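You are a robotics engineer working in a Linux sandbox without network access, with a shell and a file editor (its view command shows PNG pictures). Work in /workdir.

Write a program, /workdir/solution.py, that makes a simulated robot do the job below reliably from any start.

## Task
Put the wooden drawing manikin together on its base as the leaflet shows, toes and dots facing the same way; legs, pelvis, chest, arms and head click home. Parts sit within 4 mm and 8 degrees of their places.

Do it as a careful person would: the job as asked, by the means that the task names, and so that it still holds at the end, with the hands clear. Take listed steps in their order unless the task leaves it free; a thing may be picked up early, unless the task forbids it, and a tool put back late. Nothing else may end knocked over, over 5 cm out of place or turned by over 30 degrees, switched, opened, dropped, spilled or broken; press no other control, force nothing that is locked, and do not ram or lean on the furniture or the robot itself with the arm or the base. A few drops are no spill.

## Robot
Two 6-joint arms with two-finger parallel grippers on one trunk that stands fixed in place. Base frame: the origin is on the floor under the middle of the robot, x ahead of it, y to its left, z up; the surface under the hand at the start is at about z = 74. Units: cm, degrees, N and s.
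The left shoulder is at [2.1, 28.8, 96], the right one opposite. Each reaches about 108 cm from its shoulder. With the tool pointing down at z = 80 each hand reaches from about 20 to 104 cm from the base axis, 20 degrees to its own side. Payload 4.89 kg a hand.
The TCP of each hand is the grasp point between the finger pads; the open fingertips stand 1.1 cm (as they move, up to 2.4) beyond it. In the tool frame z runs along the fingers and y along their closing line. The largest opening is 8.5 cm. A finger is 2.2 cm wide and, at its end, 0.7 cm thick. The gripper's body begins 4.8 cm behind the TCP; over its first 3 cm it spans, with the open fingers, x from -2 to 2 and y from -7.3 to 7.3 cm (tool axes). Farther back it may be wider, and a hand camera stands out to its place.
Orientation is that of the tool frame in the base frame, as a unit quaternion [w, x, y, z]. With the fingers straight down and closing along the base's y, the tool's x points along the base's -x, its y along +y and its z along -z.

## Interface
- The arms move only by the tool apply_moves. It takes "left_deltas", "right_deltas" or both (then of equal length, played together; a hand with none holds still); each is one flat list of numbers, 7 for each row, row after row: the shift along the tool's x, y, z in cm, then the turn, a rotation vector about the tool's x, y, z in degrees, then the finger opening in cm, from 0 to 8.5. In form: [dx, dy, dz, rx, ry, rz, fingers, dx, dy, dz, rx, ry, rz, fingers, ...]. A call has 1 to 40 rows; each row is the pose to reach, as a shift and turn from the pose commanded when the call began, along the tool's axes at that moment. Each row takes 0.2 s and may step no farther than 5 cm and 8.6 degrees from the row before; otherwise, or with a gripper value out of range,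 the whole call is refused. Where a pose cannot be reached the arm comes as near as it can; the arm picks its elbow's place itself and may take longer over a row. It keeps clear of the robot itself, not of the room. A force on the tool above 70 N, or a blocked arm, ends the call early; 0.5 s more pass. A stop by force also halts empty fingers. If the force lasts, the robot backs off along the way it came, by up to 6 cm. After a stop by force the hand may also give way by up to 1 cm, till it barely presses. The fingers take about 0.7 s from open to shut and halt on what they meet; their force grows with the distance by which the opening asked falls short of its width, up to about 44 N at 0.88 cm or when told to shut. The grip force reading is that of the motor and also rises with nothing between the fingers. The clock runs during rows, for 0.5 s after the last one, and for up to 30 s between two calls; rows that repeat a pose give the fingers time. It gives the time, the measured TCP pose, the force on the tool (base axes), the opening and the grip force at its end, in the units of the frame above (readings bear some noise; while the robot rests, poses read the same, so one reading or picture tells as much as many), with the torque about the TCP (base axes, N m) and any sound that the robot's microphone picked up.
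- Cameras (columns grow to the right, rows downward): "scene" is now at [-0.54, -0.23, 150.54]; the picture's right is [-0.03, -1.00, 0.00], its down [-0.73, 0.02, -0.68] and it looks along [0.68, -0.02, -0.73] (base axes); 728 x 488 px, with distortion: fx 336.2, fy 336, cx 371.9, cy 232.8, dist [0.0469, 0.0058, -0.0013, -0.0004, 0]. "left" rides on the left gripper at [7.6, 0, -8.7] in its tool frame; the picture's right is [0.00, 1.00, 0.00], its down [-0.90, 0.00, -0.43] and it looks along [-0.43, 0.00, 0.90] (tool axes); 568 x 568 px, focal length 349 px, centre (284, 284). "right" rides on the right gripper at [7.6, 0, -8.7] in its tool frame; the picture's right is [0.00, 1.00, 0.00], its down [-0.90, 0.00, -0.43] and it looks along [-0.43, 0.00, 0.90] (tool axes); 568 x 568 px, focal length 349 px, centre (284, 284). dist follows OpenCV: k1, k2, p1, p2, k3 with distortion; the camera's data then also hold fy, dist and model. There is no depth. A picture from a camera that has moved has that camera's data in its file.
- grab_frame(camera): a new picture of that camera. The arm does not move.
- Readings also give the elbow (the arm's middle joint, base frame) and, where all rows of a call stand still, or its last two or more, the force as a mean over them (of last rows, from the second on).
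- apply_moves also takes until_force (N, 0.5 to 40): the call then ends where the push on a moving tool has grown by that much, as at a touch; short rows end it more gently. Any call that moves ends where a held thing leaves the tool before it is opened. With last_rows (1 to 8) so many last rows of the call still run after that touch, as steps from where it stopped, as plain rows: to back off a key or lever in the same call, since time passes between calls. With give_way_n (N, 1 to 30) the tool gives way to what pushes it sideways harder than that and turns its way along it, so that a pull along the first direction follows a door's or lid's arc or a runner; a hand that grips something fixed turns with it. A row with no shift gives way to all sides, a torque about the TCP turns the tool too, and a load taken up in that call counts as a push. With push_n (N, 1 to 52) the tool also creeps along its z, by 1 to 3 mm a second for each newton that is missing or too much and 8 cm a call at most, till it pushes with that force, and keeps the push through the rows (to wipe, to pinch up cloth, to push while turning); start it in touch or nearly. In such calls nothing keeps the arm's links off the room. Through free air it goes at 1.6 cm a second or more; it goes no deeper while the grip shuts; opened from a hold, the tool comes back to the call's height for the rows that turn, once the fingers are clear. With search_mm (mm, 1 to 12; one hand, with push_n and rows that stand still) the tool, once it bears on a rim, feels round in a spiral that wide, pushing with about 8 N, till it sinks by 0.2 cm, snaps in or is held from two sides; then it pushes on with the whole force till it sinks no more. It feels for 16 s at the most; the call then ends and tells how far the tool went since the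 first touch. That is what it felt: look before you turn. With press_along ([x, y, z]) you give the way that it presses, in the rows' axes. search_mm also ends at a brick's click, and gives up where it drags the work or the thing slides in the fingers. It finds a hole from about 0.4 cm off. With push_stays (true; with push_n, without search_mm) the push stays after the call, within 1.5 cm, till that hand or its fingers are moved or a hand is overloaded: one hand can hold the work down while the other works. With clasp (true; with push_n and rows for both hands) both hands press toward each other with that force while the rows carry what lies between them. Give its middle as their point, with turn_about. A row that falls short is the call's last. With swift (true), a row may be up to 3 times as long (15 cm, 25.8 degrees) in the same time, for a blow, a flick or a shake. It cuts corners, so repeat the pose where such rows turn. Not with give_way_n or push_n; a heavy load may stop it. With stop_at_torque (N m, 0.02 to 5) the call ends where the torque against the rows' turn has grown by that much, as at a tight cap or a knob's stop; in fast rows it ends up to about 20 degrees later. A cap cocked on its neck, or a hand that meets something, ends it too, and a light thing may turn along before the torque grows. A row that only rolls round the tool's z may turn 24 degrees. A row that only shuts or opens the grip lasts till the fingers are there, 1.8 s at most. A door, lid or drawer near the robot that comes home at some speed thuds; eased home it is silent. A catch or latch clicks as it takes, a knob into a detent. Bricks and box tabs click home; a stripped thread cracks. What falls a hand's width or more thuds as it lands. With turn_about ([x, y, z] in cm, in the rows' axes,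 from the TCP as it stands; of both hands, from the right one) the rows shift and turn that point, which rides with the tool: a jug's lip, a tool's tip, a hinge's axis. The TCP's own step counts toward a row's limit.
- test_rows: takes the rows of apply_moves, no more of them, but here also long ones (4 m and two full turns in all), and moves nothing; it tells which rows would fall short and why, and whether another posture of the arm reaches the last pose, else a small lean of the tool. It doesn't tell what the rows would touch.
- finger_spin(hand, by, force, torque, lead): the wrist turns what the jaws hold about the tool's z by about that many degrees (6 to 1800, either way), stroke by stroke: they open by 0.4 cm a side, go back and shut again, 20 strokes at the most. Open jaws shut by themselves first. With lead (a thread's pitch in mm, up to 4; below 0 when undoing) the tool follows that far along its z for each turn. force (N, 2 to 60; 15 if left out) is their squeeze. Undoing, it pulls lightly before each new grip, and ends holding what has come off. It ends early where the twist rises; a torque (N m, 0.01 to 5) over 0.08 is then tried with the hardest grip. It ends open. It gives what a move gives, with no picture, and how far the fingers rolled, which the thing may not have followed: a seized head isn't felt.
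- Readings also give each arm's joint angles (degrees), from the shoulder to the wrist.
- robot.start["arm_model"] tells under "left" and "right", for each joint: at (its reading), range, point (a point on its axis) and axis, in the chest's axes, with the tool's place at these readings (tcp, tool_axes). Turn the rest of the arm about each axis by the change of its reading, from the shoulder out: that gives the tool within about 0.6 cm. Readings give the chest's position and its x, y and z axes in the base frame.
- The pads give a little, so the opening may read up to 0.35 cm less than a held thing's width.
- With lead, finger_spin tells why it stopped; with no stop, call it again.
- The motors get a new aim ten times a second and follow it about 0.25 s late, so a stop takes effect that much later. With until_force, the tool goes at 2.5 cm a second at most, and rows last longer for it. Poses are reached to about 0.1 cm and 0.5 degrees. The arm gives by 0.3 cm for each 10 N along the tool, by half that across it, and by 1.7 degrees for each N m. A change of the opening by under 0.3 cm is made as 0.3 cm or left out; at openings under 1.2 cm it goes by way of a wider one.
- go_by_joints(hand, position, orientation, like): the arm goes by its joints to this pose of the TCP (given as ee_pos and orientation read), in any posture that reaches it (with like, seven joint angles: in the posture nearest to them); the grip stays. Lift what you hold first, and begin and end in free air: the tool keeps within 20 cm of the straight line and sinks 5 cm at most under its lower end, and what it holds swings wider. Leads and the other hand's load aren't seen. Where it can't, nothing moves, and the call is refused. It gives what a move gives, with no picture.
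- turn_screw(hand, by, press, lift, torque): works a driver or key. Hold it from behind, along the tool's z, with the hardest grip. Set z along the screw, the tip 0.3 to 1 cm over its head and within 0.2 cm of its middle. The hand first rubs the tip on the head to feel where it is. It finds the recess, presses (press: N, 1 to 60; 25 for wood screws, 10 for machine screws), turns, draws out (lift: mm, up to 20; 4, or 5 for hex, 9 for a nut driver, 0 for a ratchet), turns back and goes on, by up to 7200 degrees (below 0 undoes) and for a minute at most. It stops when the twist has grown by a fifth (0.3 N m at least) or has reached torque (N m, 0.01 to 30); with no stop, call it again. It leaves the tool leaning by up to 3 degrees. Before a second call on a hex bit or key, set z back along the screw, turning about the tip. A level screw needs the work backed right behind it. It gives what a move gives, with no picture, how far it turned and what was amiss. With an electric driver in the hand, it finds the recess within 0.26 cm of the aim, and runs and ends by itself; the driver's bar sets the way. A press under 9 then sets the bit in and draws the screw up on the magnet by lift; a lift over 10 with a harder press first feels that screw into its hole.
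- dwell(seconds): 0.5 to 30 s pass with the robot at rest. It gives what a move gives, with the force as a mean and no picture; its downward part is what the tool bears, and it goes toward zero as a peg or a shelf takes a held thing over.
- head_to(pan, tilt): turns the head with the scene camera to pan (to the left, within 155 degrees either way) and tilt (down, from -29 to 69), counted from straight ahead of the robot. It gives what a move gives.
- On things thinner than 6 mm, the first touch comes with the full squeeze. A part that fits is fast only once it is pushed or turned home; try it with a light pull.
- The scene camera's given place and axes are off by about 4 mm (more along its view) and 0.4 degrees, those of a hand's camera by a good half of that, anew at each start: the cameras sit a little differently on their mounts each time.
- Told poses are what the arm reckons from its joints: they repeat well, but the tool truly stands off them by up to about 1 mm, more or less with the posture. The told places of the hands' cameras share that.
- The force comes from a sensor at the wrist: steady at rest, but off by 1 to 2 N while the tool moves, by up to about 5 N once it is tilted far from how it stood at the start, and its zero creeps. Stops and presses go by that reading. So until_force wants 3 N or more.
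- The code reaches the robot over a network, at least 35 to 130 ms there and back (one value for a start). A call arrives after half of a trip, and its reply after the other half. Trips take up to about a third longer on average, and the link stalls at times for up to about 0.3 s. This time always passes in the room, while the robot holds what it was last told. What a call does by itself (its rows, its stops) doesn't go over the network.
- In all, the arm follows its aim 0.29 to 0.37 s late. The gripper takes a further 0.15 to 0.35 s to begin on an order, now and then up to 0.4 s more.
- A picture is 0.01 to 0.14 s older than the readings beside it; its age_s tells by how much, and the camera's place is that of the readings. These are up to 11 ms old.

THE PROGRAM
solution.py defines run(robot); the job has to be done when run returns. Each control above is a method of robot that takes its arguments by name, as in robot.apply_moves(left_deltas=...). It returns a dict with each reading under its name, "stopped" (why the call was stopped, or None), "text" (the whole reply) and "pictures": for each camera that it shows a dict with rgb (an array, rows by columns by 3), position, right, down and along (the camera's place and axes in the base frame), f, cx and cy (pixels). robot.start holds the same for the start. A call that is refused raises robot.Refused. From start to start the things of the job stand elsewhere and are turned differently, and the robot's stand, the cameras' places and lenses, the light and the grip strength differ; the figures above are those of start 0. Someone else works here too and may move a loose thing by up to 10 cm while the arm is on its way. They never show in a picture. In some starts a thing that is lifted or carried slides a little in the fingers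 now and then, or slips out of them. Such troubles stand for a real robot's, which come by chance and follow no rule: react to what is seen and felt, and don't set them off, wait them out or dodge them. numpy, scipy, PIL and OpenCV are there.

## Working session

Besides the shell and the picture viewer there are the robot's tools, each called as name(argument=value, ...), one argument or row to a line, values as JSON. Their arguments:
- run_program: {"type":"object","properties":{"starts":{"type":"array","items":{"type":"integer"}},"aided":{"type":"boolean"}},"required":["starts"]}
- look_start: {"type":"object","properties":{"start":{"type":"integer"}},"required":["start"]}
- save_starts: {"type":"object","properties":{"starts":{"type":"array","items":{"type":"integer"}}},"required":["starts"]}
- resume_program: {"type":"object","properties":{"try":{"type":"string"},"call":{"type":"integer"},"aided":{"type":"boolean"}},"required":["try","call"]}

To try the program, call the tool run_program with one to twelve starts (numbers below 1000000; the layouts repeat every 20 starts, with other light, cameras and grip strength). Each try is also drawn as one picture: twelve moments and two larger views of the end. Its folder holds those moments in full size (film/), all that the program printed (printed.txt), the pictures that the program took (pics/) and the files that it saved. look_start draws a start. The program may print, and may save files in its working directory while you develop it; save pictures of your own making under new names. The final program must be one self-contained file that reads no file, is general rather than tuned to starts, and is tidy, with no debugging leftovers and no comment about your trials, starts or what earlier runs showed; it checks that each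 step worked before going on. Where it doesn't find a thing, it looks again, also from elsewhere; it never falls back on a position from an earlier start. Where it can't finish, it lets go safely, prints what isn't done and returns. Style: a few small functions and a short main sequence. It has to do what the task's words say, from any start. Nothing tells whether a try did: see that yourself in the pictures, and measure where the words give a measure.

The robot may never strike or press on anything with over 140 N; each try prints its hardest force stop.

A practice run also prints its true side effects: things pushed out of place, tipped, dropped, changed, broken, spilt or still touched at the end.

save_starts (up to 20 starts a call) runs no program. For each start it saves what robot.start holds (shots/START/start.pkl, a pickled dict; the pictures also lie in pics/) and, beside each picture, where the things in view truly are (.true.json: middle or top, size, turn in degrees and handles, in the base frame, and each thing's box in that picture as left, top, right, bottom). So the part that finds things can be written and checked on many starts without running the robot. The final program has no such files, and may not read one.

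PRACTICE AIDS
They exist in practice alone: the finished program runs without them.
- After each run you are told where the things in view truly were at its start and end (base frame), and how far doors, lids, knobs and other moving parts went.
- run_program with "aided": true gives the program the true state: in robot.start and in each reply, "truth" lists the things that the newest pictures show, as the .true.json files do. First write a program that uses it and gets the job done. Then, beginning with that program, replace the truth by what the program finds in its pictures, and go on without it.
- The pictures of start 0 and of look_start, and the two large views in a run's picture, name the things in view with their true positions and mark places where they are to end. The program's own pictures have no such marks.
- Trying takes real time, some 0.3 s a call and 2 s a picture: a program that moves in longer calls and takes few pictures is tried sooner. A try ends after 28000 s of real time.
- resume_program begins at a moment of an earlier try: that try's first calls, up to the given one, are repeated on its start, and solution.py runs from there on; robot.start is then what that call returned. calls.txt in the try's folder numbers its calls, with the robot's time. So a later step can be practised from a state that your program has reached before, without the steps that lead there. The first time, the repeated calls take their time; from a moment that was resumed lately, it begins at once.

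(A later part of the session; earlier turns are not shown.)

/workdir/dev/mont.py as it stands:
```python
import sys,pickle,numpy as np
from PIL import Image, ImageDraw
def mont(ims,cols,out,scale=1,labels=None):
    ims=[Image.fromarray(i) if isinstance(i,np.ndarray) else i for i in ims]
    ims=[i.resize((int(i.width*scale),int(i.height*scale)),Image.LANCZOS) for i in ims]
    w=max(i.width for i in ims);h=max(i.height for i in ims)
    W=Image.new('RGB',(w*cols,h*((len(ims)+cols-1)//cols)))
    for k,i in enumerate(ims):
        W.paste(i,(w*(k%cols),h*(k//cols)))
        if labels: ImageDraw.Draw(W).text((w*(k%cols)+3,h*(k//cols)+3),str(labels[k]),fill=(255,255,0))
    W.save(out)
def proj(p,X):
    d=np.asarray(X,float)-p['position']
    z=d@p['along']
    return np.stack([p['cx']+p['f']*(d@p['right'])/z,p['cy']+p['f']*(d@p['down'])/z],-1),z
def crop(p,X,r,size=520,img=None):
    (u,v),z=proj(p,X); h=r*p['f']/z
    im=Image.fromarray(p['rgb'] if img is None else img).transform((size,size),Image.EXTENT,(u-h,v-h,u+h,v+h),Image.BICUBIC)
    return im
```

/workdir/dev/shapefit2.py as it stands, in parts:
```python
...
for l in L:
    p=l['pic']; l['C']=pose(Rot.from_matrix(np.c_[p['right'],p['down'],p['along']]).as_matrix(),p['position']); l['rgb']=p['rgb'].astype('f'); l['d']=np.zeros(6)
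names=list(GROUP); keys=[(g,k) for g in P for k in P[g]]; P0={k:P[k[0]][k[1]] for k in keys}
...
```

View /workdir/pics/m.png

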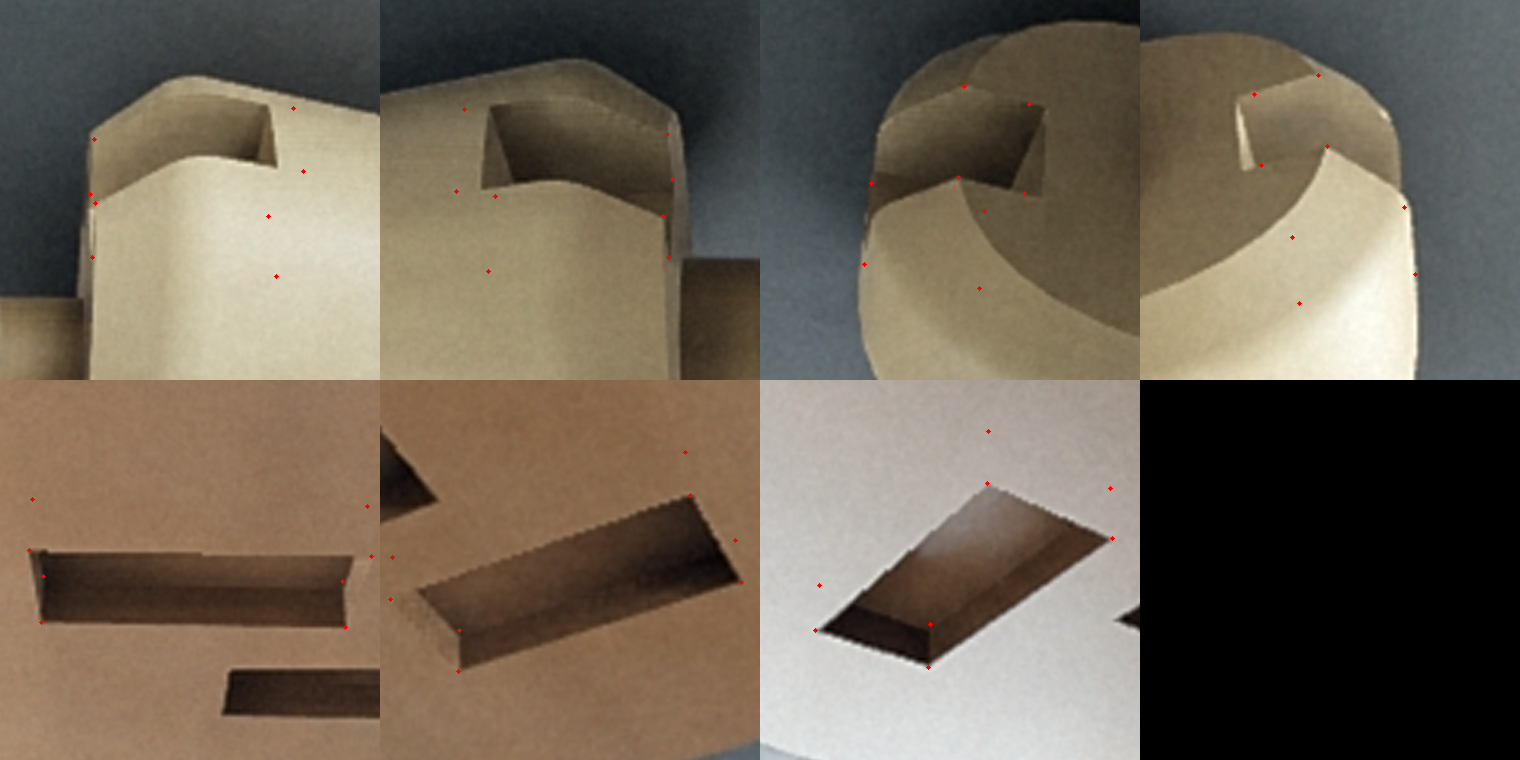

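```bash
cd /workdir
mkdir -p src && cd src && cat > 00_head.py <<'EOF'
"""Puts the wooden drawing manikin together on its base.

Every part has a small model, whose outline is fitted to the pictures of the hand cameras.
One hand stands a part up over its place, both cameras line it up, and it is pressed home.
Lengths are in cm, angles in degrees, and poses are 4 x 4 matrices in the robot's base frame.
"""
from itertools import product

import cv2
import numpy as np
from numpy.linalg import inv, norm
from scipy.spatial import cKDTree
from scipy.spatial.transform import Rotation

X, Y, UP = np.eye(3)
SIDE = {"left": 1, "right": -1}
OTHER = {"left": "right", "right": "left"}


class Trouble(Exception):
    """A step did not work out."""


# ---------------------------------------------------------------- poses

def unit(v):
    return np.asarray(v, float) / norm(v)


def pose(axes, origin):
    T = np.eye(4)
    T[:3, :3], T[:3, 3] = axes, origin
    return T


def shift(v):
    return pose(np.eye(3), v)


def twist(v):
    """The pose of a shift and a rotation vector in radians."""
    return pose(Rotation.from_rotvec(v[3:]).as_matrix(), v[:3])


def untwist(T):
    return np.r_[T[:3, 3], Rotation.from_matrix(T[:3, :3]).as_rotvec()]


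def turn(axis, angle):
    return twist(np.r_[0, 0, 0, unit(axis) * np.radians(angle)])


def apply(T, points):
    return np.asarray(points, float) @ T[:3, :3].T + T[:3, 3]


def apart(A, B):
    """The distance and the angle between two poses."""
    v = untwist(inv(A) @ B)
    return np.array([norm(v[:3]), np.degrees(norm(v[3:]))])


def heading(v):
    return np.degrees(np.arctan2(v[1], v[0]))


def frame(y, z, origin):
    """The pose with this z axis and a y axis as near to the given one as can be."""
    x = unit(np.cross(y, z))
    return pose(np.c_[x, np.cross(unit(z), x), unit(z)], origin)


EOF
cat > 10_parts.py <<'EOF'
# ---------------------------------------------------------------- the parts
# A part's axes are those of the finished figure: x to its left, y to its back, z up.

WOOD, STAINED, STEEL, HOLE, FINGER, NOTHING = range(6)
FACETS = 36


def lathe(*rings, power=2, facets=FACETS):
    """The corners of rings (z, radius) or (z, x radius, y radius) round the z axis."""
    a = np.arange(facets) * 2 * np.pi / facets
    c, s = (np.sign(v) * np.abs(v) ** (2 / power) for v in (np.cos(a), np.sin(a)))
    return np.vstack([np.c_[ring[1] * c, ring[-1] * s, np.full(facets, ring[0])] for ring in rings])


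def block(*levels):
    """The corners of rectangles (z, half width, y from, y to, bevel)."""
    return np.array([[s * x, y, z] for z, w, a, b, c in levels for s in (1, -1)
                     for x, y in ((w - c, a), (w, a + c), (w, b - c), (w - c, b))])


def ball(centre, r):
    return lathe(*[(r * np.sin(a), r * np.cos(a)) for a in np.linspace(-1.45, 1.45, 13)]) + centre


def limb(a, b, ra, rb, gap):
    length = norm(b - a)
    rings = (gap, .89 * ra), (gap + .32, ra), (length - gap - .32, rb), (length - gap, .89 * rb)
    return apply(frame(Y, b - a, a), lathe(*rings))


def leg(knee, hip):
    ankle, knee, hip = np.array([[0, 0, 1.92], knee, hip])
    foot = block((0, .78, -3.01, .85, .31), (.1, .86, -3.09, .93, .31), (.71, .86, -3.09, .93, .31),
                 (1.52, .6, -.9, .73, .3))
    cap = lathe((-.6, .73), (-.3, .91), (.28, .9), (.6, .72)) + hip
    pin = lathe((.6, .24), (1.33, .24), (1.5, .15)) + hip
    wood = (foot, ball(ankle, .63), limb(ankle, knee, .66, .96, .6), ball(knee, .81),
            limb(knee, hip, .89, 1.17, .69), cap)
    return [(WOOD, piece) for piece in wood] + [(STEEL, pin)]


def arm(side, elbow, wrist):
    shoulder, elbow, wrist = np.array([[0, 0, 0], elbow, wrist])
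    tenon = block((.6, .37, -.56, .56, .09), (2.17, .37, -.56, .56, .09), (2.26, .28, -.47, .47, 0))
    palm = lathe((.28, .6, .32), (.58, .75, .4), (2.07, .54, .29), (2.41, .37, .2))
    wood = (tenon[:, [2, 0, 1]] * [-side, 1, 1], ball(shoulder, .91), limb(shoulder, elbow, .84, .69, .56),
            ball(elbow, .67), limb(elbow, wrist, .73, .53, .55), ball(wrist, .49),
            apply(frame(Y, [.05, 0, side], wrist), palm))
    return [(WOOD, piece) for piece in wood]


class Part:
    """A rigid part, made of convex pieces (stuff, corners).

    place: its origin in the base's axes when it is home; entry: how far above that its joint first meets.
    grip, grain, width: the point where it is held, its long direction and its thickness there.
    slopes: the slopes of the hand with which it can be put on, best first; rests: what may point up when it lies.
    """

    def __init__(self, name, pieces, rests, place=(0, 0, 0), entry=0, grip=(0, 0, 0), grain=UP, width=0,
                 slopes=(), is_round=False):
        self.name, self.pieces, self.place, self.entry = name, pieces, shift(place), entry
        self.grip, self.grain, self.width = np.array(grip, float), unit(grain), width
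        self.slopes, self.is_round = slopes, is_round
        skin = np.vstack([p + t * (np.roll(p, FACETS if len(p) > FACETS else 3, 0) - p)
                          for _, p in pieces for t in np.arange(0, 1, .125)])
        self.skin = skin[np.unique(np.round(skin / .35), axis=0, return_index=True)[1]]
        self.middle = (skin.min(0) + skin.max(0)) / 2
        self.radius = norm(skin - self.middle, axis=1).max()
        self.rests = []
        for up in rests:
            T = inv(frame([1, 1, 1], up, self.middle))
            self.rests.append(shift(-UP * apply(T, skin)[:, 2].min()) @ T)


BASE = Part("base", [(STAINED, lathe((0, 6.37), (1.42, 6.37), (1.8, 6.01), facets=96)),
                     (HOLE, block((1.8, .88, -2.11, 1.93, 0)) + 1.5 * X),
                     (HOLE, block((1.8, .88, -4.71, -.67, 0)) - 1.5 * X)], [UP])
STRAIGHT_LEG = Part("straight leg", leg([-.05, 0, 7.91], [-.1, 0, 14.2]), [[-1, 0, .016], [1, 0, .03], [0, -1, .02]],
                    (1.5, 1, 1.2), .6, (-.08, 0, 11.8), UP, 2.2, (45, 55, 35))
BENT_LEG = Part("bent leg", leg([.05, -.5, 8.11], [.1, 2.59, 14.2]), [[1, 0, .016], [-1, 0, .03]],
                (-1.5, -1.6, 1.2), .6, (.08, 1.5, 12.05), (0, 3.09, 6.09), 2.2, (50, 60, 40))
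PELVIS = Part("pelvis", [(WOOD, lathe((0, 2.31, 1.43), (.45, 2.69, 1.67), (1.4, 2.62, 1.62), (2.81, 1.96, 1.22), power=2.5)),
                         (STEEL, lathe((2.81, .52), (4.67, .52))),
                         (STEEL, block((4.67, .32, -.32, .32, .06), (5.66, .32, -.32, .32, .06), (5.72, .26, -.26, .26, 0))),
                         (HOLE, lathe((0, .29)) + 1.4 * X), (HOLE, lathe((0, .29)) - 1.4 * X)],
              [[0, 1, -.29], [0, -1, -.29], [0, 1, -.05], [0, -1, -.05], UP],
              (0, 1, 16), .9, (0, 0, .85), UP, 5.35, (35, 25, 45))
WAIST = Part("waist ball", [(WOOD, lathe((0, 1.17), (.44, 1.42), (.95, 1.51), (1.46, 1.42), (1.9, 1.17))),
                            (HOLE, lathe((1.9, .56))), (HOLE, lathe((0, .56)))], [UP, Y],
             (0, 1, 18.8), 2.9, (0, 0, .95), UP, 3.0, (50, 60, 40), True)
CHEST = Part("chest", [(WOOD, lathe((0, 1.81, 1.13), (2.81, 2.73, 1.69), (4.88, 2.84, 1.78), (5.61, 2.29, 1.44), power=2.5)),
                       (WOOD, lathe((5.61, .73), (6.4, .66))), (STEEL, lathe((6.4, .28), (7.17, .28), (7.31, .18))),
                       (HOLE, block((0, .36, -.36, .36, 0)))],
             [[0, 1, .086], [0, -1, .086], UP, [1, 0, .05]], (0, 1, 20.7), 1.0, (0, 0, 3.8), UP, 5.6, (45, 35, 55, 25))
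STRAIGHT_ARM = Part("straight arm", arm(-1, [-1.09, 0, -5.08], [-1.11, 0, -9.38]), [[0, -1, .03], [0, 1, .03]],
                    (-3.9, 1, 25.43), 1.45, (-.8, 0, -3.7), (1.09, 0, 5.08), 1.45, (10, 0, 20, 30))
BENT_ARM = Part("bent arm", arm(1, [4.83, 0, .44], [5.92, 0, 4.56]), [[-.02, -1, -.06], [-.02, 1, -.06]],
                (3.9, 1, 25.43), 1.45, (1.2, 0, .11), (4.83, 0, .44), 1.7, (0,))
HEAD = Part("head", [(WOOD, lathe((0, .96), (1.23, 1.4), (2.59, 1.49), (3.45, 1.15), (3.71, .92), (3.97, .32))),
                     (HOLE, lathe((0, .3)))], [[0, 1, .07], UP], (0, 1, 27.1), .9, (0, 0, 2.1), UP, 2.95,
            (45, 35, 55, 25), True)
ORDER = [STRAIGHT_LEG, BENT_LEG, PELVIS, WAIST, CHEST, BENT_ARM, STRAIGHT_ARM, HEAD]


EOF
cat > 20_arms.py <<'EOF'
# ---------------------------------------------------------------- the robot's build

JOINT_RANGE = np.array([[-165, 165], [-90, 107], [12, 158], [-60, 267], [14, 163], [-170, 170]])
CAMERA = frame([-.903, 0, -.429], [-.429, 0, .903], [7.6, 0, -8.7])


def chain(hand, joints):
    """The points along an arm from the shoulder to the last joint, and the tool's pose."""
    s, q = SIDE[hand], np.radians(joints)
    out = np.array([np.cos(q[0]), -s * np.sin(q[0]), 0])
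    inward = s * np.array([out[1], -out[0], 0])
    pitch = q[1] + q[2] - q[3]
    upper, lower, normal, link = (np.sin(a) * out + np.cos(a) * UP for a in (q[1], q[1] + q[2], pitch, pitch + np.pi / 2))
    root = np.array([6, 42 * s, 96])
    elbow = root + 42.5 * upper
    wrist = elbow + 39.2 * lower
    hub = wrist + 13.4 * inward + 10 * link
    z = np.cos(q[4]) * inward - np.sin(q[4]) * normal
    x = s * np.sin(q[5]) * np.cross(z, link) - np.cos(q[5]) * link
    points = np.array([root + 13.8 * inward, elbow + 13.8 * inward, elbow, wrist, wrist + 13.4 * inward, hub])
    return points, pose(np.c_[x, np.cross(z, x), z], hub + 24.2 * z)


def joints_for(hand, T):
    """The six joint angles that give a tool pose, or None if it is out of reach."""
    s, x, z = SIDE[hand], T[:3, 0], T[:3, 2]
    hub = T[:3, 3] - 24.2 * z - [6, 42 * s, 96]
    bearing = np.arctan2(hub[1], hub[0]) + s * np.arcsin(13.4 / max(norm(hub[:2]), 13.4))
    out = np.array([np.cos(bearing), np.sin(bearing), 0])
    pitch = np.arctan2(-z @ out, -z[2])
    link = np.cos(pitch) * out - np.sin(pitch) * UP
    u, v = (hub - 10 * link) @ out, (hub - 10 * link)[2]
    bend = np.arccos(np.clip((u * u + v * v - 42.5 ** 2 - 39.2 ** 2) / (2 * 42.5 * 39.2), -1, 1))
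    lean = np.arctan2(u, v) - np.arctan2(39.2 * np.sin(bend), 42.5 + 39.2 * np.cos(bend))
    swing = np.arccos(np.clip(s * (z[0] * out[1] - z[1] * out[0]), -1, 1))
    roll = np.arctan2(s * x @ np.cross(z, link), -x @ link)
    q = np.degrees([-s * bearing, lean, bend, lean + bend - pitch, swing, roll])
    return q if np.all((q > JOINT_RANGE[:, 0]) & (q < JOINT_RANGE[:, 1])) else None


def fingertip(opening):
    """How far the fingertips stand beyond the TCP."""
    return np.sqrt(5.7 ** 2 - (opening / 2 - .6) ** 2) - 3.3


def hand_balls(opening):
    """Balls (x, y, z, radius) that cover the hand, in the tool's axes."""
    tip, w = fingertip(opening), opening / 2
    finger = [(x, w + .36, tip - d, .36) for x in (-.8, 0, .8) for d in (.3, .9)]
    finger += [(x, w + .55, tip - d, .58) for x in (-.55, .55) for d in (1.6, 2.4, 3.2)]
    finger += [(0, w + 1.3, tip - 4.6, 1.5), (0, w + 2.2, tip - 6, 2), (0, w / 2 + 3.2, -6.5, 2.1), (0, 4.4, -8.5, 2.1)]
    body = [(0, 0, z, 4.2) for z in (-9.5, -13, -17, -21)] + [(0, 0, -26, 5), (5, 0, -11.5, 2.5), (8.1, 0, -9.8, 3)]
    return np.array(finger + [(x, -y, z, r) for x, y, z, r in finger] + body)


def arm_balls(hand, joints, tool_balls):
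    """Balls that cover a whole arm, in the base frame."""
    points, T = chain(hand, joints)
    links = [np.c_[np.linspace(a, b, n), np.full(n, r)]
             for a, b, n, r in zip(points, points[1:], (7, 3, 8, 4, 3), (6.5, 7, 5.2, 5.2, 5.2))]
    return np.vstack(links + [np.c_[apply(T, tool_balls[:, :3]), tool_balls[:, 3]]])


def hand_pieces(opening):
    """Convex pieces that hide as much from a camera as the hand does."""
    tip, w = fingertip(opening), opening / 2
    pad = block((tip + .08, 1.2, w - .12, w + .85, 0), (tip - 3.9, 1.3, w - .12, w + 1.6, 0))
    knuckle = block((tip - 3.7, 1.7, w - .12, w + 2.2, 0), (tip - 5.6, 2.1, w - .12, w + 3.6, 0), (-7.5, 2.1, .3, 6.5, 0))
    return [pad, knuckle, pad * [1, -1, 1], knuckle * [1, -1, 1]]


EOF
cat > 30_vision.py <<'EOF'
# ---------------------------------------------------------------- fitting models to pictures

class Body:
    """Pieces that are taken to be at a pose, give or take the spread (cm along, degrees about its axes)."""

    def __init__(self, pieces, at, spread=(.5, .5, .5, 8, 8, 8)):
        self.pieces, self.at, self.guess = pieces, at, at
        self.spread = np.r_[spread[:3], np.radians(spread[3:])]
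        self.match = 0


class View:
    """A picture, the pose of its camera, and the fingers that stand in it."""

    def __init__(self, picture, mount_error, fingers):
        self.rgb = picture["rgb"].astype(np.float32)
        self.camera = frame(picture["down"], picture["along"], picture["position"]) @ mount_error
        self.focal, self.centre = picture["f"], np.array([picture["cx"], picture["cy"]]) - .5
        self.fingers = [(FINGER, piece) for piece in fingers]

    def pixels(self, points):
        p = apply(inv(self.camera), points)
        return p[..., :2] / np.maximum(p[..., 2:], .5) * self.focal + self.centre

    def on_plane(self, pixels, z):
        """Where the rays through these pixels meet a level plane."""
        rays = np.insert((pixels - self.centre) / self.focal, 2, 1, -1) @ self.camera[:3, :3].T
        return self.camera[:3, 3] + rays * (z - self.camera[2, 3]) / np.minimum(rays[..., 2:], -.01)

    def inside(self, pixels, border=0):
        return np.all((pixels >= border) & (pixels <= np.array(self.rgb.shape[1::-1]) - 1 - border), -1)

    def colours(self, pixels):
        return cv2.remap(self.rgb, pixels.astype(np.float32), None, cv2.INTER_LINEAR, borderMode=cv2.BORDER_REPLICATE)


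def warmth(rgb):
    return np.log((rgb[..., 0] + 10) / (rgb[..., 2] + 10))


def paint(image, pixels, value):
    """Fills the convex hull of the pixels, and returns its corners' indices."""
    hull = cv2.convexHull(pixels.astype(np.float32), returnPoints=False)[:, 0]
    cv2.fillConvexPoly(image, np.round(pixels[hull] * 16).astype(np.int32), value, shift=4)
    return hull


def pick_out(image, pixels):
    u, v = np.clip(np.round(pixels), 0, np.array(image.shape[1::-1]) - 1).astype(int).T
    return image[v, u]


def outline(view, bodies):
    """Points on the outlines that should show: rows of position, normal in the picture, stuff, stuff behind, body."""
    eye = view.camera[:3, 3]
    pieces = [(stuff, points, -1) for stuff, points in view.fingers]
    for k, body in enumerate(bodies):
        for stuff, points in body.pieces:
            world = apply(body.at, points)
            if stuff != HOLE or unit(eye - world[0]) @ body.at[:3, 2] * (1 if points[0, 2] else -1) > .4:
                pieces.append((stuff, world, k))
    pieces.sort(key=lambda p: -norm(p[1].mean(0) - eye) - 20 * (p[0] == STAINED))
    stuffs = np.array([p[0] for p in pieces] + [NOTHING])
    owner = np.full(view.rgb.shape[:2], -1, np.int32)
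    hulls = [world[paint(owner, view.pixels(world), i)] for i, (_, world, _) in enumerate(pieces)]
    rows = [np.zeros((0, 8))]
    for i, ((stuff, _, k), hull) in enumerate(zip(pieces, hulls)):
        if stuff == FINGER:
            continue
        loop = np.vstack([hull, hull[:1]])
        sides = np.diff(view.pixels(loop), axis=0)
        ends = np.r_[0, np.cumsum(norm(sides, axis=1))]
        s = np.arange(.5, min(ends[-1], 3000), 6 if stuff == STAINED else 3)
        points = np.transpose([np.interp(s, ends, c) for c in loop.T])
        j = np.searchsorted(ends, s) - 1
        normals, at = sides[j, ::-1] * [1, -1] / np.diff(ends)[j, None], view.pixels(points)
        near, far = (stuffs[pick_out(owner, at + d * normals)] for d in (1.5, 3.5))
        clear = np.isin(near, (WOOD, STAINED) if stuff == HOLE else (NOTHING, STAINED, HOLE))
        seen = view.inside(at, 6) & (pick_out(owner, at - 1.5 * normals) == i) & clear & (near == far)
        rows.append(np.c_[points, normals, np.full(len(s), stuff), near, np.full(len(s), k)][seen])
    return np.vstack(rows)


def edge_offsets(view, rows, reach):
    """How many pixels outside of each outline point the picture has a fitting edge; NaN where it has none."""
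    normals, stuff, behind = rows[:, None, 3:5], rows[:, 5:6], rows[:, 6:7]
    steps = np.arange(-reach - 3, reach + 3.1, .5)
    line = view.pixels(rows[:, None, :3]) + steps[:, None] * normals
    rgb = np.mean([view.colours(line + a * normals[..., ::-1] * [1, -1]) for a in (-1, 0, 1)], 0)
    slope = norm(rgb[:, 8:-4] + rgb[:, 7:-5] - rgb[:, 5:-7] - rgb[:, 4:-8], axis=2) / 2
    within, without = rgb[:, 1:-11], rgb[:, 11:-1]
    brighter = within.sum(2) > without.sum(2)
    warmer = np.clip((warmth(within) - warmth(without)) / .15, 0, 1)
    score = slope * np.where(stuff == HOLE, ~brighter, np.where((stuff == STEEL) | (behind != NOTHING), brighter, warmer))
    score = score[:, 1:-1] * (slope[:, 1:-1] >= np.maximum(slope[:, 2:], slope[:, :-2]))
    best, each = (score / (1 + (steps[7:-7] / reach) ** 2)).argmax(1), np.arange(len(rows))
    a, b, c = (slope[each, best + i] for i in range(3))
    return np.where(score[each, best] > 14, steps[7 + best] + .25 * (a - c) / np.minimum(a - 2 * b + c, -1e-3), np.nan)


def fit(bodies, views, reaches=(18, 12, 8, 5, 3, 2, 2), mount_spread=1e-4):
    """Moves the bodies till their outlines lie on the pictures' edges, and notes what share of each does.

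    Each camera may be off a little, and all alike by mount_spread; that shared error is returned.
    """
    told = [view.camera for view in views]
    spread = np.concatenate([b.spread for b in bodies] + [np.repeat([.04, .001], 3)] * len(views)
                            + [np.repeat([1, .02], 3) * mount_spread])
    state = np.zeros((len(spread) // 6, 6))
    for reach in reaches:
        state[:len(bodies)] = [untwist(inv(b.guess) @ b.at) for b in bodies]
        lhs, rhs = np.diag(spread ** -2), -state.ravel() / spread ** 2
        tally = np.zeros((2, len(bodies)))
        for v, view in enumerate(views, len(bodies)):
            rows = outline(view, bodies)
            if not len(rows):
                continue
            offsets, which = edge_offsets(view, rows, reach), rows[:, 7].astype(int)
            tally += [np.bincount(which, w, len(bodies)) for w in (np.abs(offsets) < 1, None)]
            p, normals = apply(inv(view.camera), rows[:, :3]), rows[:, 3:5]
            pull = np.c_[normals, -(normals * p[:, :2]).sum(1) / p[:, 2]] * view.focal / p[:, 2:]
            J = np.zeros((len(rows),) + state.shape)
            J[:, v] = J[:, -1] = -np.c_[pull, np.cross(p, pull)]
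            for k, body in enumerate(bodies):
                M, own = inv(body.at) @ view.camera, which == k
                local = pull[own] @ M[:3, :3].T
                J[own, k] = np.c_[local, np.cross(apply(M, p[own]), local)]
            J = J.reshape(len(rows), -1)
            weight = np.nan_to_num(2 / (1 + (offsets / max(.5, reach / 4)) ** 2))
            lhs, rhs = lhs + J.T @ (J * weight[:, None]), rhs + J.T @ (weight * np.nan_to_num(offsets))
        step = np.linalg.solve(lhs, rhs).reshape(state.shape)
        state += step
        for k, body in enumerate(bodies):
            body.at, body.match = body.at @ twist(step[k]), tally[0, k] / max(tally[1, k], 15)
        for v, (view, camera) in enumerate(zip(views, told), len(bodies)):
            view.camera = camera @ twist(state[v] + state[-1])
    for view, camera in zip(views, told):
        view.camera = camera
    return twist(state[-1])


EOF
cd .. && cat > dev/mk.sh <<'EOF'
#!/bin/bash
cd /workdir; cat src/*.py "$@" > solution.py; python3 -m py_compile solution.py
EOF
chmod +x dev/mk.sh; cat > dev/dbg.py <<'EOF'


# ======== dev only
import pickle, time
np.set_printoptions(suppress=True, precision=3, linewidth=160)
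TRUE = {'manikin base': BASE, 'straight leg': STRAIGHT_LEG, 'bent leg': BENT_LEG, 'pelvis block': PELVIS, 'waist ball': WAIST, 'chest block': CHEST,
        'straight arm': STRAIGHT_ARM, 'bent arm': BENT_ARM, 'manikin head': HEAD}
def truth_pose(t):
    n = t['name']; ti = t['tilt']
    R = turn(UP, t['yaw']) @ (turn(Y, ti) if n == 'straight leg' else turn(Y, -ti) if n == 'bent leg' else turn(X, -ti) if 'arm' in n else turn(X, ti))
    return shift(t['centre']) @ R @ shift(-TRUE[n].middle)
def overlay(view, bodies, size=568, zoom=True):
    rows = outline(view, bodies)
    if not len(rows): return cv2.resize(view.rgb.astype(np.uint8), (size, size))
    q = view.pixels(rows[:, :3]); off = edge_offsets(view, rows, 2)
    lo, hi = (q.min(0), q.max(0)) if zoom else (np.zeros(2), np.full(2, 528.)); c = (lo + hi) / 2; s = size / ((hi - lo).max() + 40)
    im = cv2.warpAffine(view.rgb.astype(np.uint8), np.array([[s, 0, size / 2 - s * c[0]], [0, s, size / 2 - s * c[1]]]), (size, size), flags=cv2.INTER_CUBIC)
    for _, f in view.fingers:
        h = cv2.convexHull(view.pixels(f).astype(np.float32))[:, 0]
        cv2.polylines(im, [np.round((h - c) * s + size / 2).astype(np.int32)], True, (0, 120, 255))
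    for p, o in zip(q, off): cv2.circle(im, tuple(int(x) for x in np.round((p - c) * s + size / 2)), 1, (0, 255, 0) if abs(o) < 1.5 else (255, 0, 0), -1)
    return im
def tw(T):
    v = untwist(T); return np.r_[v[:3].round(2), np.degrees(v[3:]).round(1)]
EOF
cat > dev/t1.py <<'EOF'
import glob
for f in sorted(glob.glob('/workdir/src/[0-3]*.py'))+['/workdir/dev/dbg.py']: exec(open(f).read())
from mont import mont
L=pickle.load(open('../runs/005_start6/log.pkl','rb'))
def V(l,w=8.5,m=np.eye(4)): return View(l['pic'],m,[apply(l['tcp'][l['cam']],p) for p in hand_pieces(w)])
M={}
for h in SIDE:
    G=[l for l in L if l['tag']=='manikin base' and l['cam']==h]
    for sub in (range(len(G)),[0,2,len(G)-1,4],[0,1,3,len(G)-1]):
        b=Body(BASE.pieces,truth_pose([t for t in G[0]['truth'] if t['name']=='manikin base'][0]),(.5,.5,.3,.01,.01,5)); t=time.time()
        m=fit([b],[V(G[i]) for i in sub],mount_spread=.25); M.setdefault(h,m); print(h,untwist(m),tw(b.at),b.match,time.time()-t)
ims=[]
for n,p in TRUE.items():
    l=[l for l in L if l['tag']==n][1]
    b=Body(p.pieces,truth_pose([t for t in l['truth'] if t['name']==n][0])); v=V(l,m=M[l['cam']]); t=time.time(); fit([b],[v]); print(n,tw(inv(b.guess)@b.at),b.match,time.time()-t); ims.append(overlay(v,[b],400))
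G=[l for l in L if l['tag']=='grip']
for l,w in zip(G[::1],(6,4,2)): ims.append(overlay(V(l,w,M['left']),[Body(TRUE[t['name']].pieces,truth_pose(t)) for t in l['truth'] if t['name'] in TRUE],400,False))
mont(ims,4,'../pics/m.png')
EOF
cd dev; python3 t1.py
```

```text
left [ 0.036 -0.001  0.376  0.001  0.002  0.004] [ 77.13   9.27  74.     0.     0.   177.6 ] 0.8934871099050203 0.2985701560974121
left [ 0.038 -0.024  0.343  0.     0.002  0.007] [ 77.11   9.28  74.03   0.     0.   177.6 ] 0.9358426005132592 0.11583733558654785
left [0.017 0.007 0.353 0.    0.004 0.003] [ 77.13   9.26  74.02   0.     0.   177.7 ] 0.9196428571428571 0.1370081901550293
right [ 0.169  0.105 -0.044 -0.001 -0.004  0.003] [ 77.17   9.27  74.06  -0.     0.   177.6 ] 0.9114997350291468 0.25782179832458496
right [ 0.153  0.133 -0.067 -0.001 -0.003  0.002] [ 77.17   9.26  74.1   -0.     0.   177.7 ] 0.9365808823529411 0.15459489822387695
right [ 0.165  0.113 -0.051  0.001 -0.004  0.004] [ 77.17   9.27  74.06  -0.     0.   177.6 ] 0.9301075268817204 0.1541304588317871
manikin base [-0.06  0.02 -0.05  0.1  -0.   -0.1 ] 0.8931034482758621 0.03856015205383301
straight leg [-0.11 -0.02  0.05 -0.4   0.5  -0.8 ] 0.9259259259259259 0.04770970344543457
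bent leg [-0.01  0.    0.    0.5  -0.2   0.1 ] 0.9475524475524476 0.04765963554382324
pelvis block [-0.09  0.07 -0.09  0.5   0.7   3.4 ] 0.9791666666666666 0.03826022148132324
waist ball [-0.04 -0.02  0.04 -0.2   0.    1.6 ] 0.916030534351145 0.026544809341430664
chest block [ 0.03  0.   -0.04  0.1   0.4  -0.1 ] 0.9324324324324325 0.032604217529296875
straight arm [-0.08  0.    0.03 -0.   -1.8  -0.1 ] 0.9943820224719101 0.044422149658203125
bent arm [-0.09 -0.11  0.    0.8   1.9   1.3 ] 0.9947643979057592 0.045516252517700195
manikin head [  0.41  -0.01   0.07  -0.1  -13.8    3.1 ] 1.0 0.02040553092956543
```

View /workdir/pics/m.png

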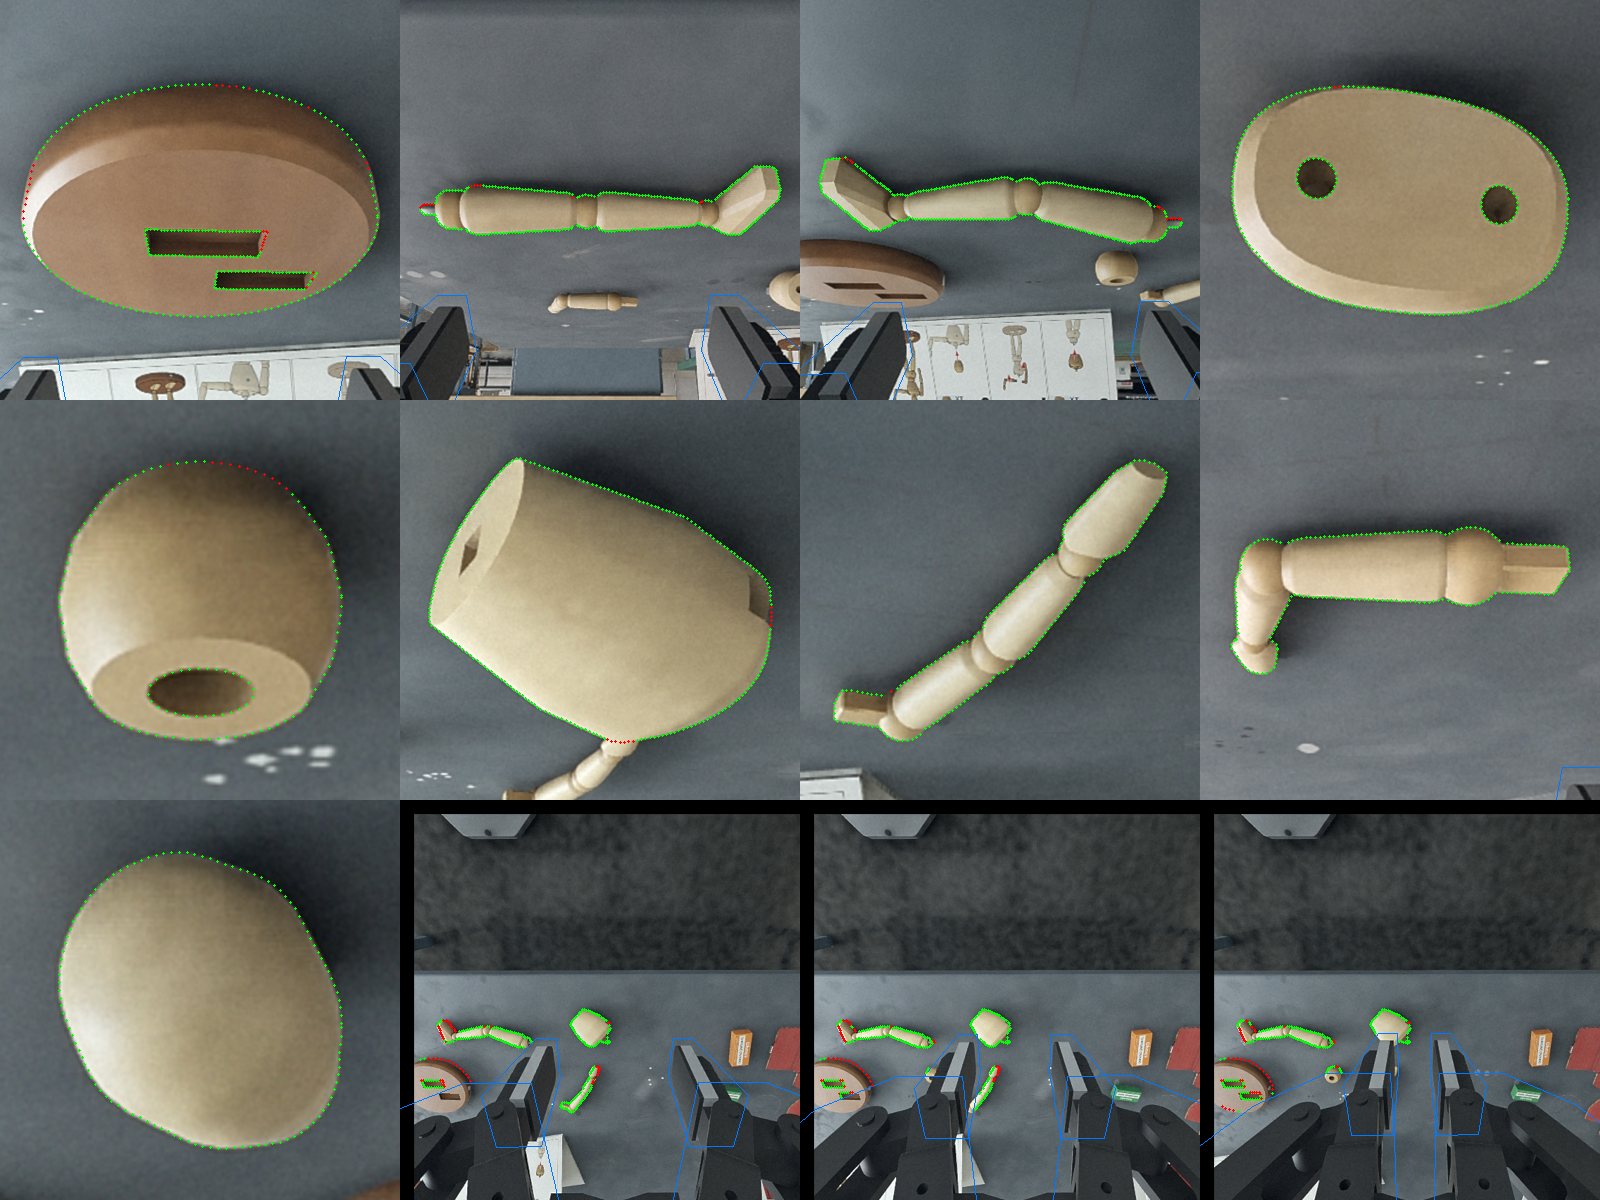

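```bash
cd /workdir/dev && cat > t2.py <<'EOF'
exec(open('t1.py').read().split("ims=[]")[0].replace("print(","(lambda *a:0)("))
G=[l for l in L if l['tag']=='grip']
v=V(G[0],6,M['left'])
for t in G[0]['truth']:
    if t['name'] in TRUE:
        b=Body(TRUE[t['name']].pieces,truth_pose(t)); fit([b],[v],(5,3,2,2)); m=TRUE[t['name']].middle
        print(t['name'],v.pixels(apply(b.guess,m)),v.pixels(apply(b.at,m))-v.pixels(apply(b.guess,m)),b.match)
ims=[]
for l,w in zip([L[0]]+G,(8.5,6.05,4.03,2.03,0)):
    v=V(l,w,M['left']); T=l['tcp']['left']; tip=fingertip(w)
    pts=v.pixels(apply(T,[[x,w/2+y,tip-d] for x in(1.1,-1.1) for y in(0,.7) for d in(0,3.75)])); c=pts.mean(0); s=1.9
    im=cv2.warpAffine(np.clip(v.rgb*1.6,0,255).astype(np.uint8),np.array([[s,0,150-s*c[0]],[0,s,190-s*c[1]]]),(300,380),flags=cv2.INTER_CUBIC)
    for q in (pts-c)*s+[150,190]: cv2.circle(im,tuple(int(x) for x in q.round()),2,(255,0,0),-1)
    ims.append(im)
    print(tw(inv(T)@frame(l['pic']['down'],l['pic']['along'],l['pic']['position'])))
mont(ims,5,'../pics/m.png')
EOF
python3 t2.py
```

```text
manikin base [ 33.262 386.399] [-0.933  0.737] 1.0
waist ball [169.317 368.923] [0. 0.] 0.0
straight leg [-271.798  291.889] [-0.  0.] 0.0
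bent leg [104.844 312.049] [-1.289  0.67 ] 0.9306930693069307
pelvis block [-82.338 383.066] [0. 0.] 0.0
chest block [253.408 305.952] [-0.723  0.306] 0.9661016949152542
straight arm [234.725 389.059] [-1.452  0.823] 0.9830508474576272
bent arm [-169.479  419.038] [0. 0.] 0.0
manikin head [-71.499 307.836] [ 0. -0.] 0.0
[  7.62  -0.02  -8.76 -19.9  -20.    88.4 ]
[  7.63  -0.08  -8.78 -20.   -20.1   88.2 ]
[  7.63  -0.08  -8.78 -20.   -20.1   88.2 ]
[  7.63  -0.08  -8.78 -20.   -20.1   88.2 ]
[  7.63  -0.08  -8.78 -20.   -20.1   88.2 ]
```

View /workdir/pics/m.png

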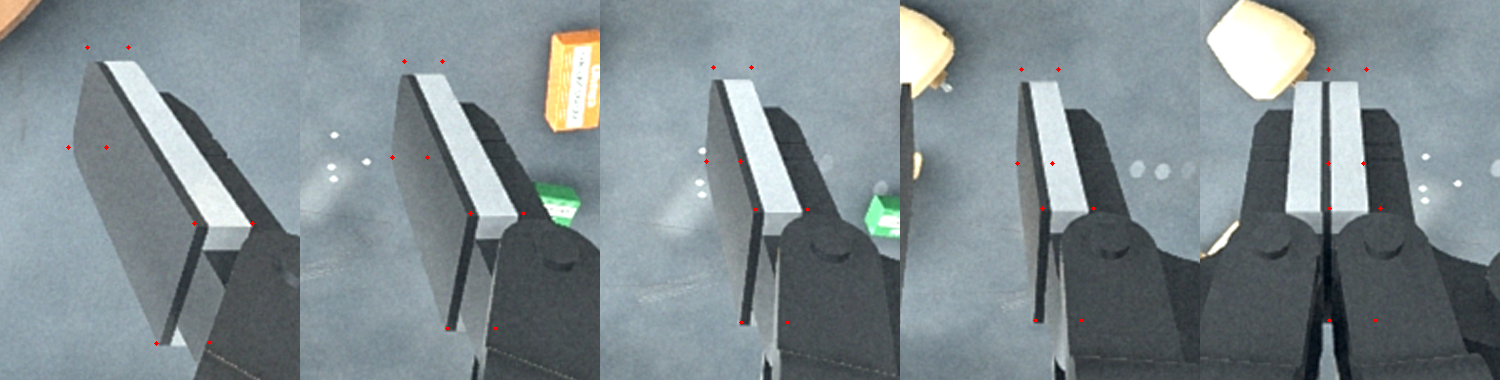

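```bash
cd /workdir/dev && cat > t2.py <<'EOF'
exec(open('t1.py').read().split("M={}")[0])
ns={}; exec(open('lib0.py').read(),ns)
for h in SIDE:
    D=np.array([untwist(l['tcp'][h]@np.eye(4)*0+inv(l['tcp'][h])@frame(l['pic']['down'],l['pic']['along'],l['pic']['position'])@inv(CAMERA)) for l in L if l['cam']==h]); D[:,3:]*=57.3
    print(h,D.mean(0),D.std(0))
for s in range(10):
    d=pickle.load(open(f'../shots/{s}/start.pkl','rb'))
    o=[]
    for h in SIDE:
        q=d[h+'_orientation'];T=pose(Rotation.from_quat(q,scalar_first=True).as_matrix(),d[h+'_ee_pos']);p=d['pictures'][h]
        o+=[tw(inv(CAMERA)@inv(T)@frame(p['down'],p['along'],p['position'])),p['f'],p['rgb'].shape[:2],'dist' in p]
    print(*o)
EOF
python3 t2.py
```

```text
left [ 0.024 -0.03  -0.07  -0.014 -0.081 -0.06 ] [0.018 0.02  0.021 0.089 0.089 0.062]
right [-0.085 -0.001 -0.06  -0.009 -0.072 -0.082] [0.019 0.016 0.018 0.091 0.102 0.057]
[-0.06  0.   -0.08 -0.    0.    0.  ] 348.6 (568, 568) False [ 0.    0.1  -0.01 -0.   -0.    0.  ] 348.6 (568, 568) False
[-0.04  0.   -0.07 -0.    0.    0.  ] 348.6 (568, 568) False [-0.04  0.09 -0.03  0.    0.   -0.  ] 348.6 (568, 568) False
[-0.03 -0.01 -0.09 -0.1  -0.   -0.  ] 348.6 (568, 568) False [-0.03  0.08 -0.01 -0.2  -0.   -0.  ] 348.6 (568, 568) False
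[-0.06  0.02 -0.1  -0.1  -0.   -0.1 ] 348.6 (568, 568) False [-0.02  0.08 -0.01 -0.1   0.   -0.  ] 348.6 (568, 568) False
[-0.01  0.01 -0.1  -0.1  -0.1   0.  ] 348.6 (568, 568) False [-0.02  0.07 -0.01 -0.1  -0.    0.  ] 348.6 (568, 568) False
[-0.02 -0.03 -0.06 -0.1  -0.1  -0.  ] 348.6 (568, 568) False [-0.04  0.1  -0.05 -0.   -0.1   0.  ] 348.6 (568, 568) False
[-0.03 -0.   -0.11 -0.2  -0.1  -0.1 ] 348.6 (568, 568) False [-0.04  0.09 -0.02 -0.2   0.   -0.1 ] 348.6 (568, 568) False
[-0.03 -0.02 -0.08 -0.1  -0.   -0.1 ] 348.6 (568, 568) False [-0.04  0.05 -0.01 -0.2   0.   -0.1 ] 348.6 (568, 568) False
[-0.05  0.   -0.08 -0.    0.1  -0.  ] 348.6 (568, 568) False [-0.02  0.09 -0.02 -0.1   0.1  -0.  ] 348.6 (568, 568) False
[-0.04 -0.03 -0.06 -0.1  -0.   -0.  ] 348.6 (568, 568) False [-0.05  0.1  -0.01 -0.1   0.   -0.1 ] 348.6 (568, 568) False
```

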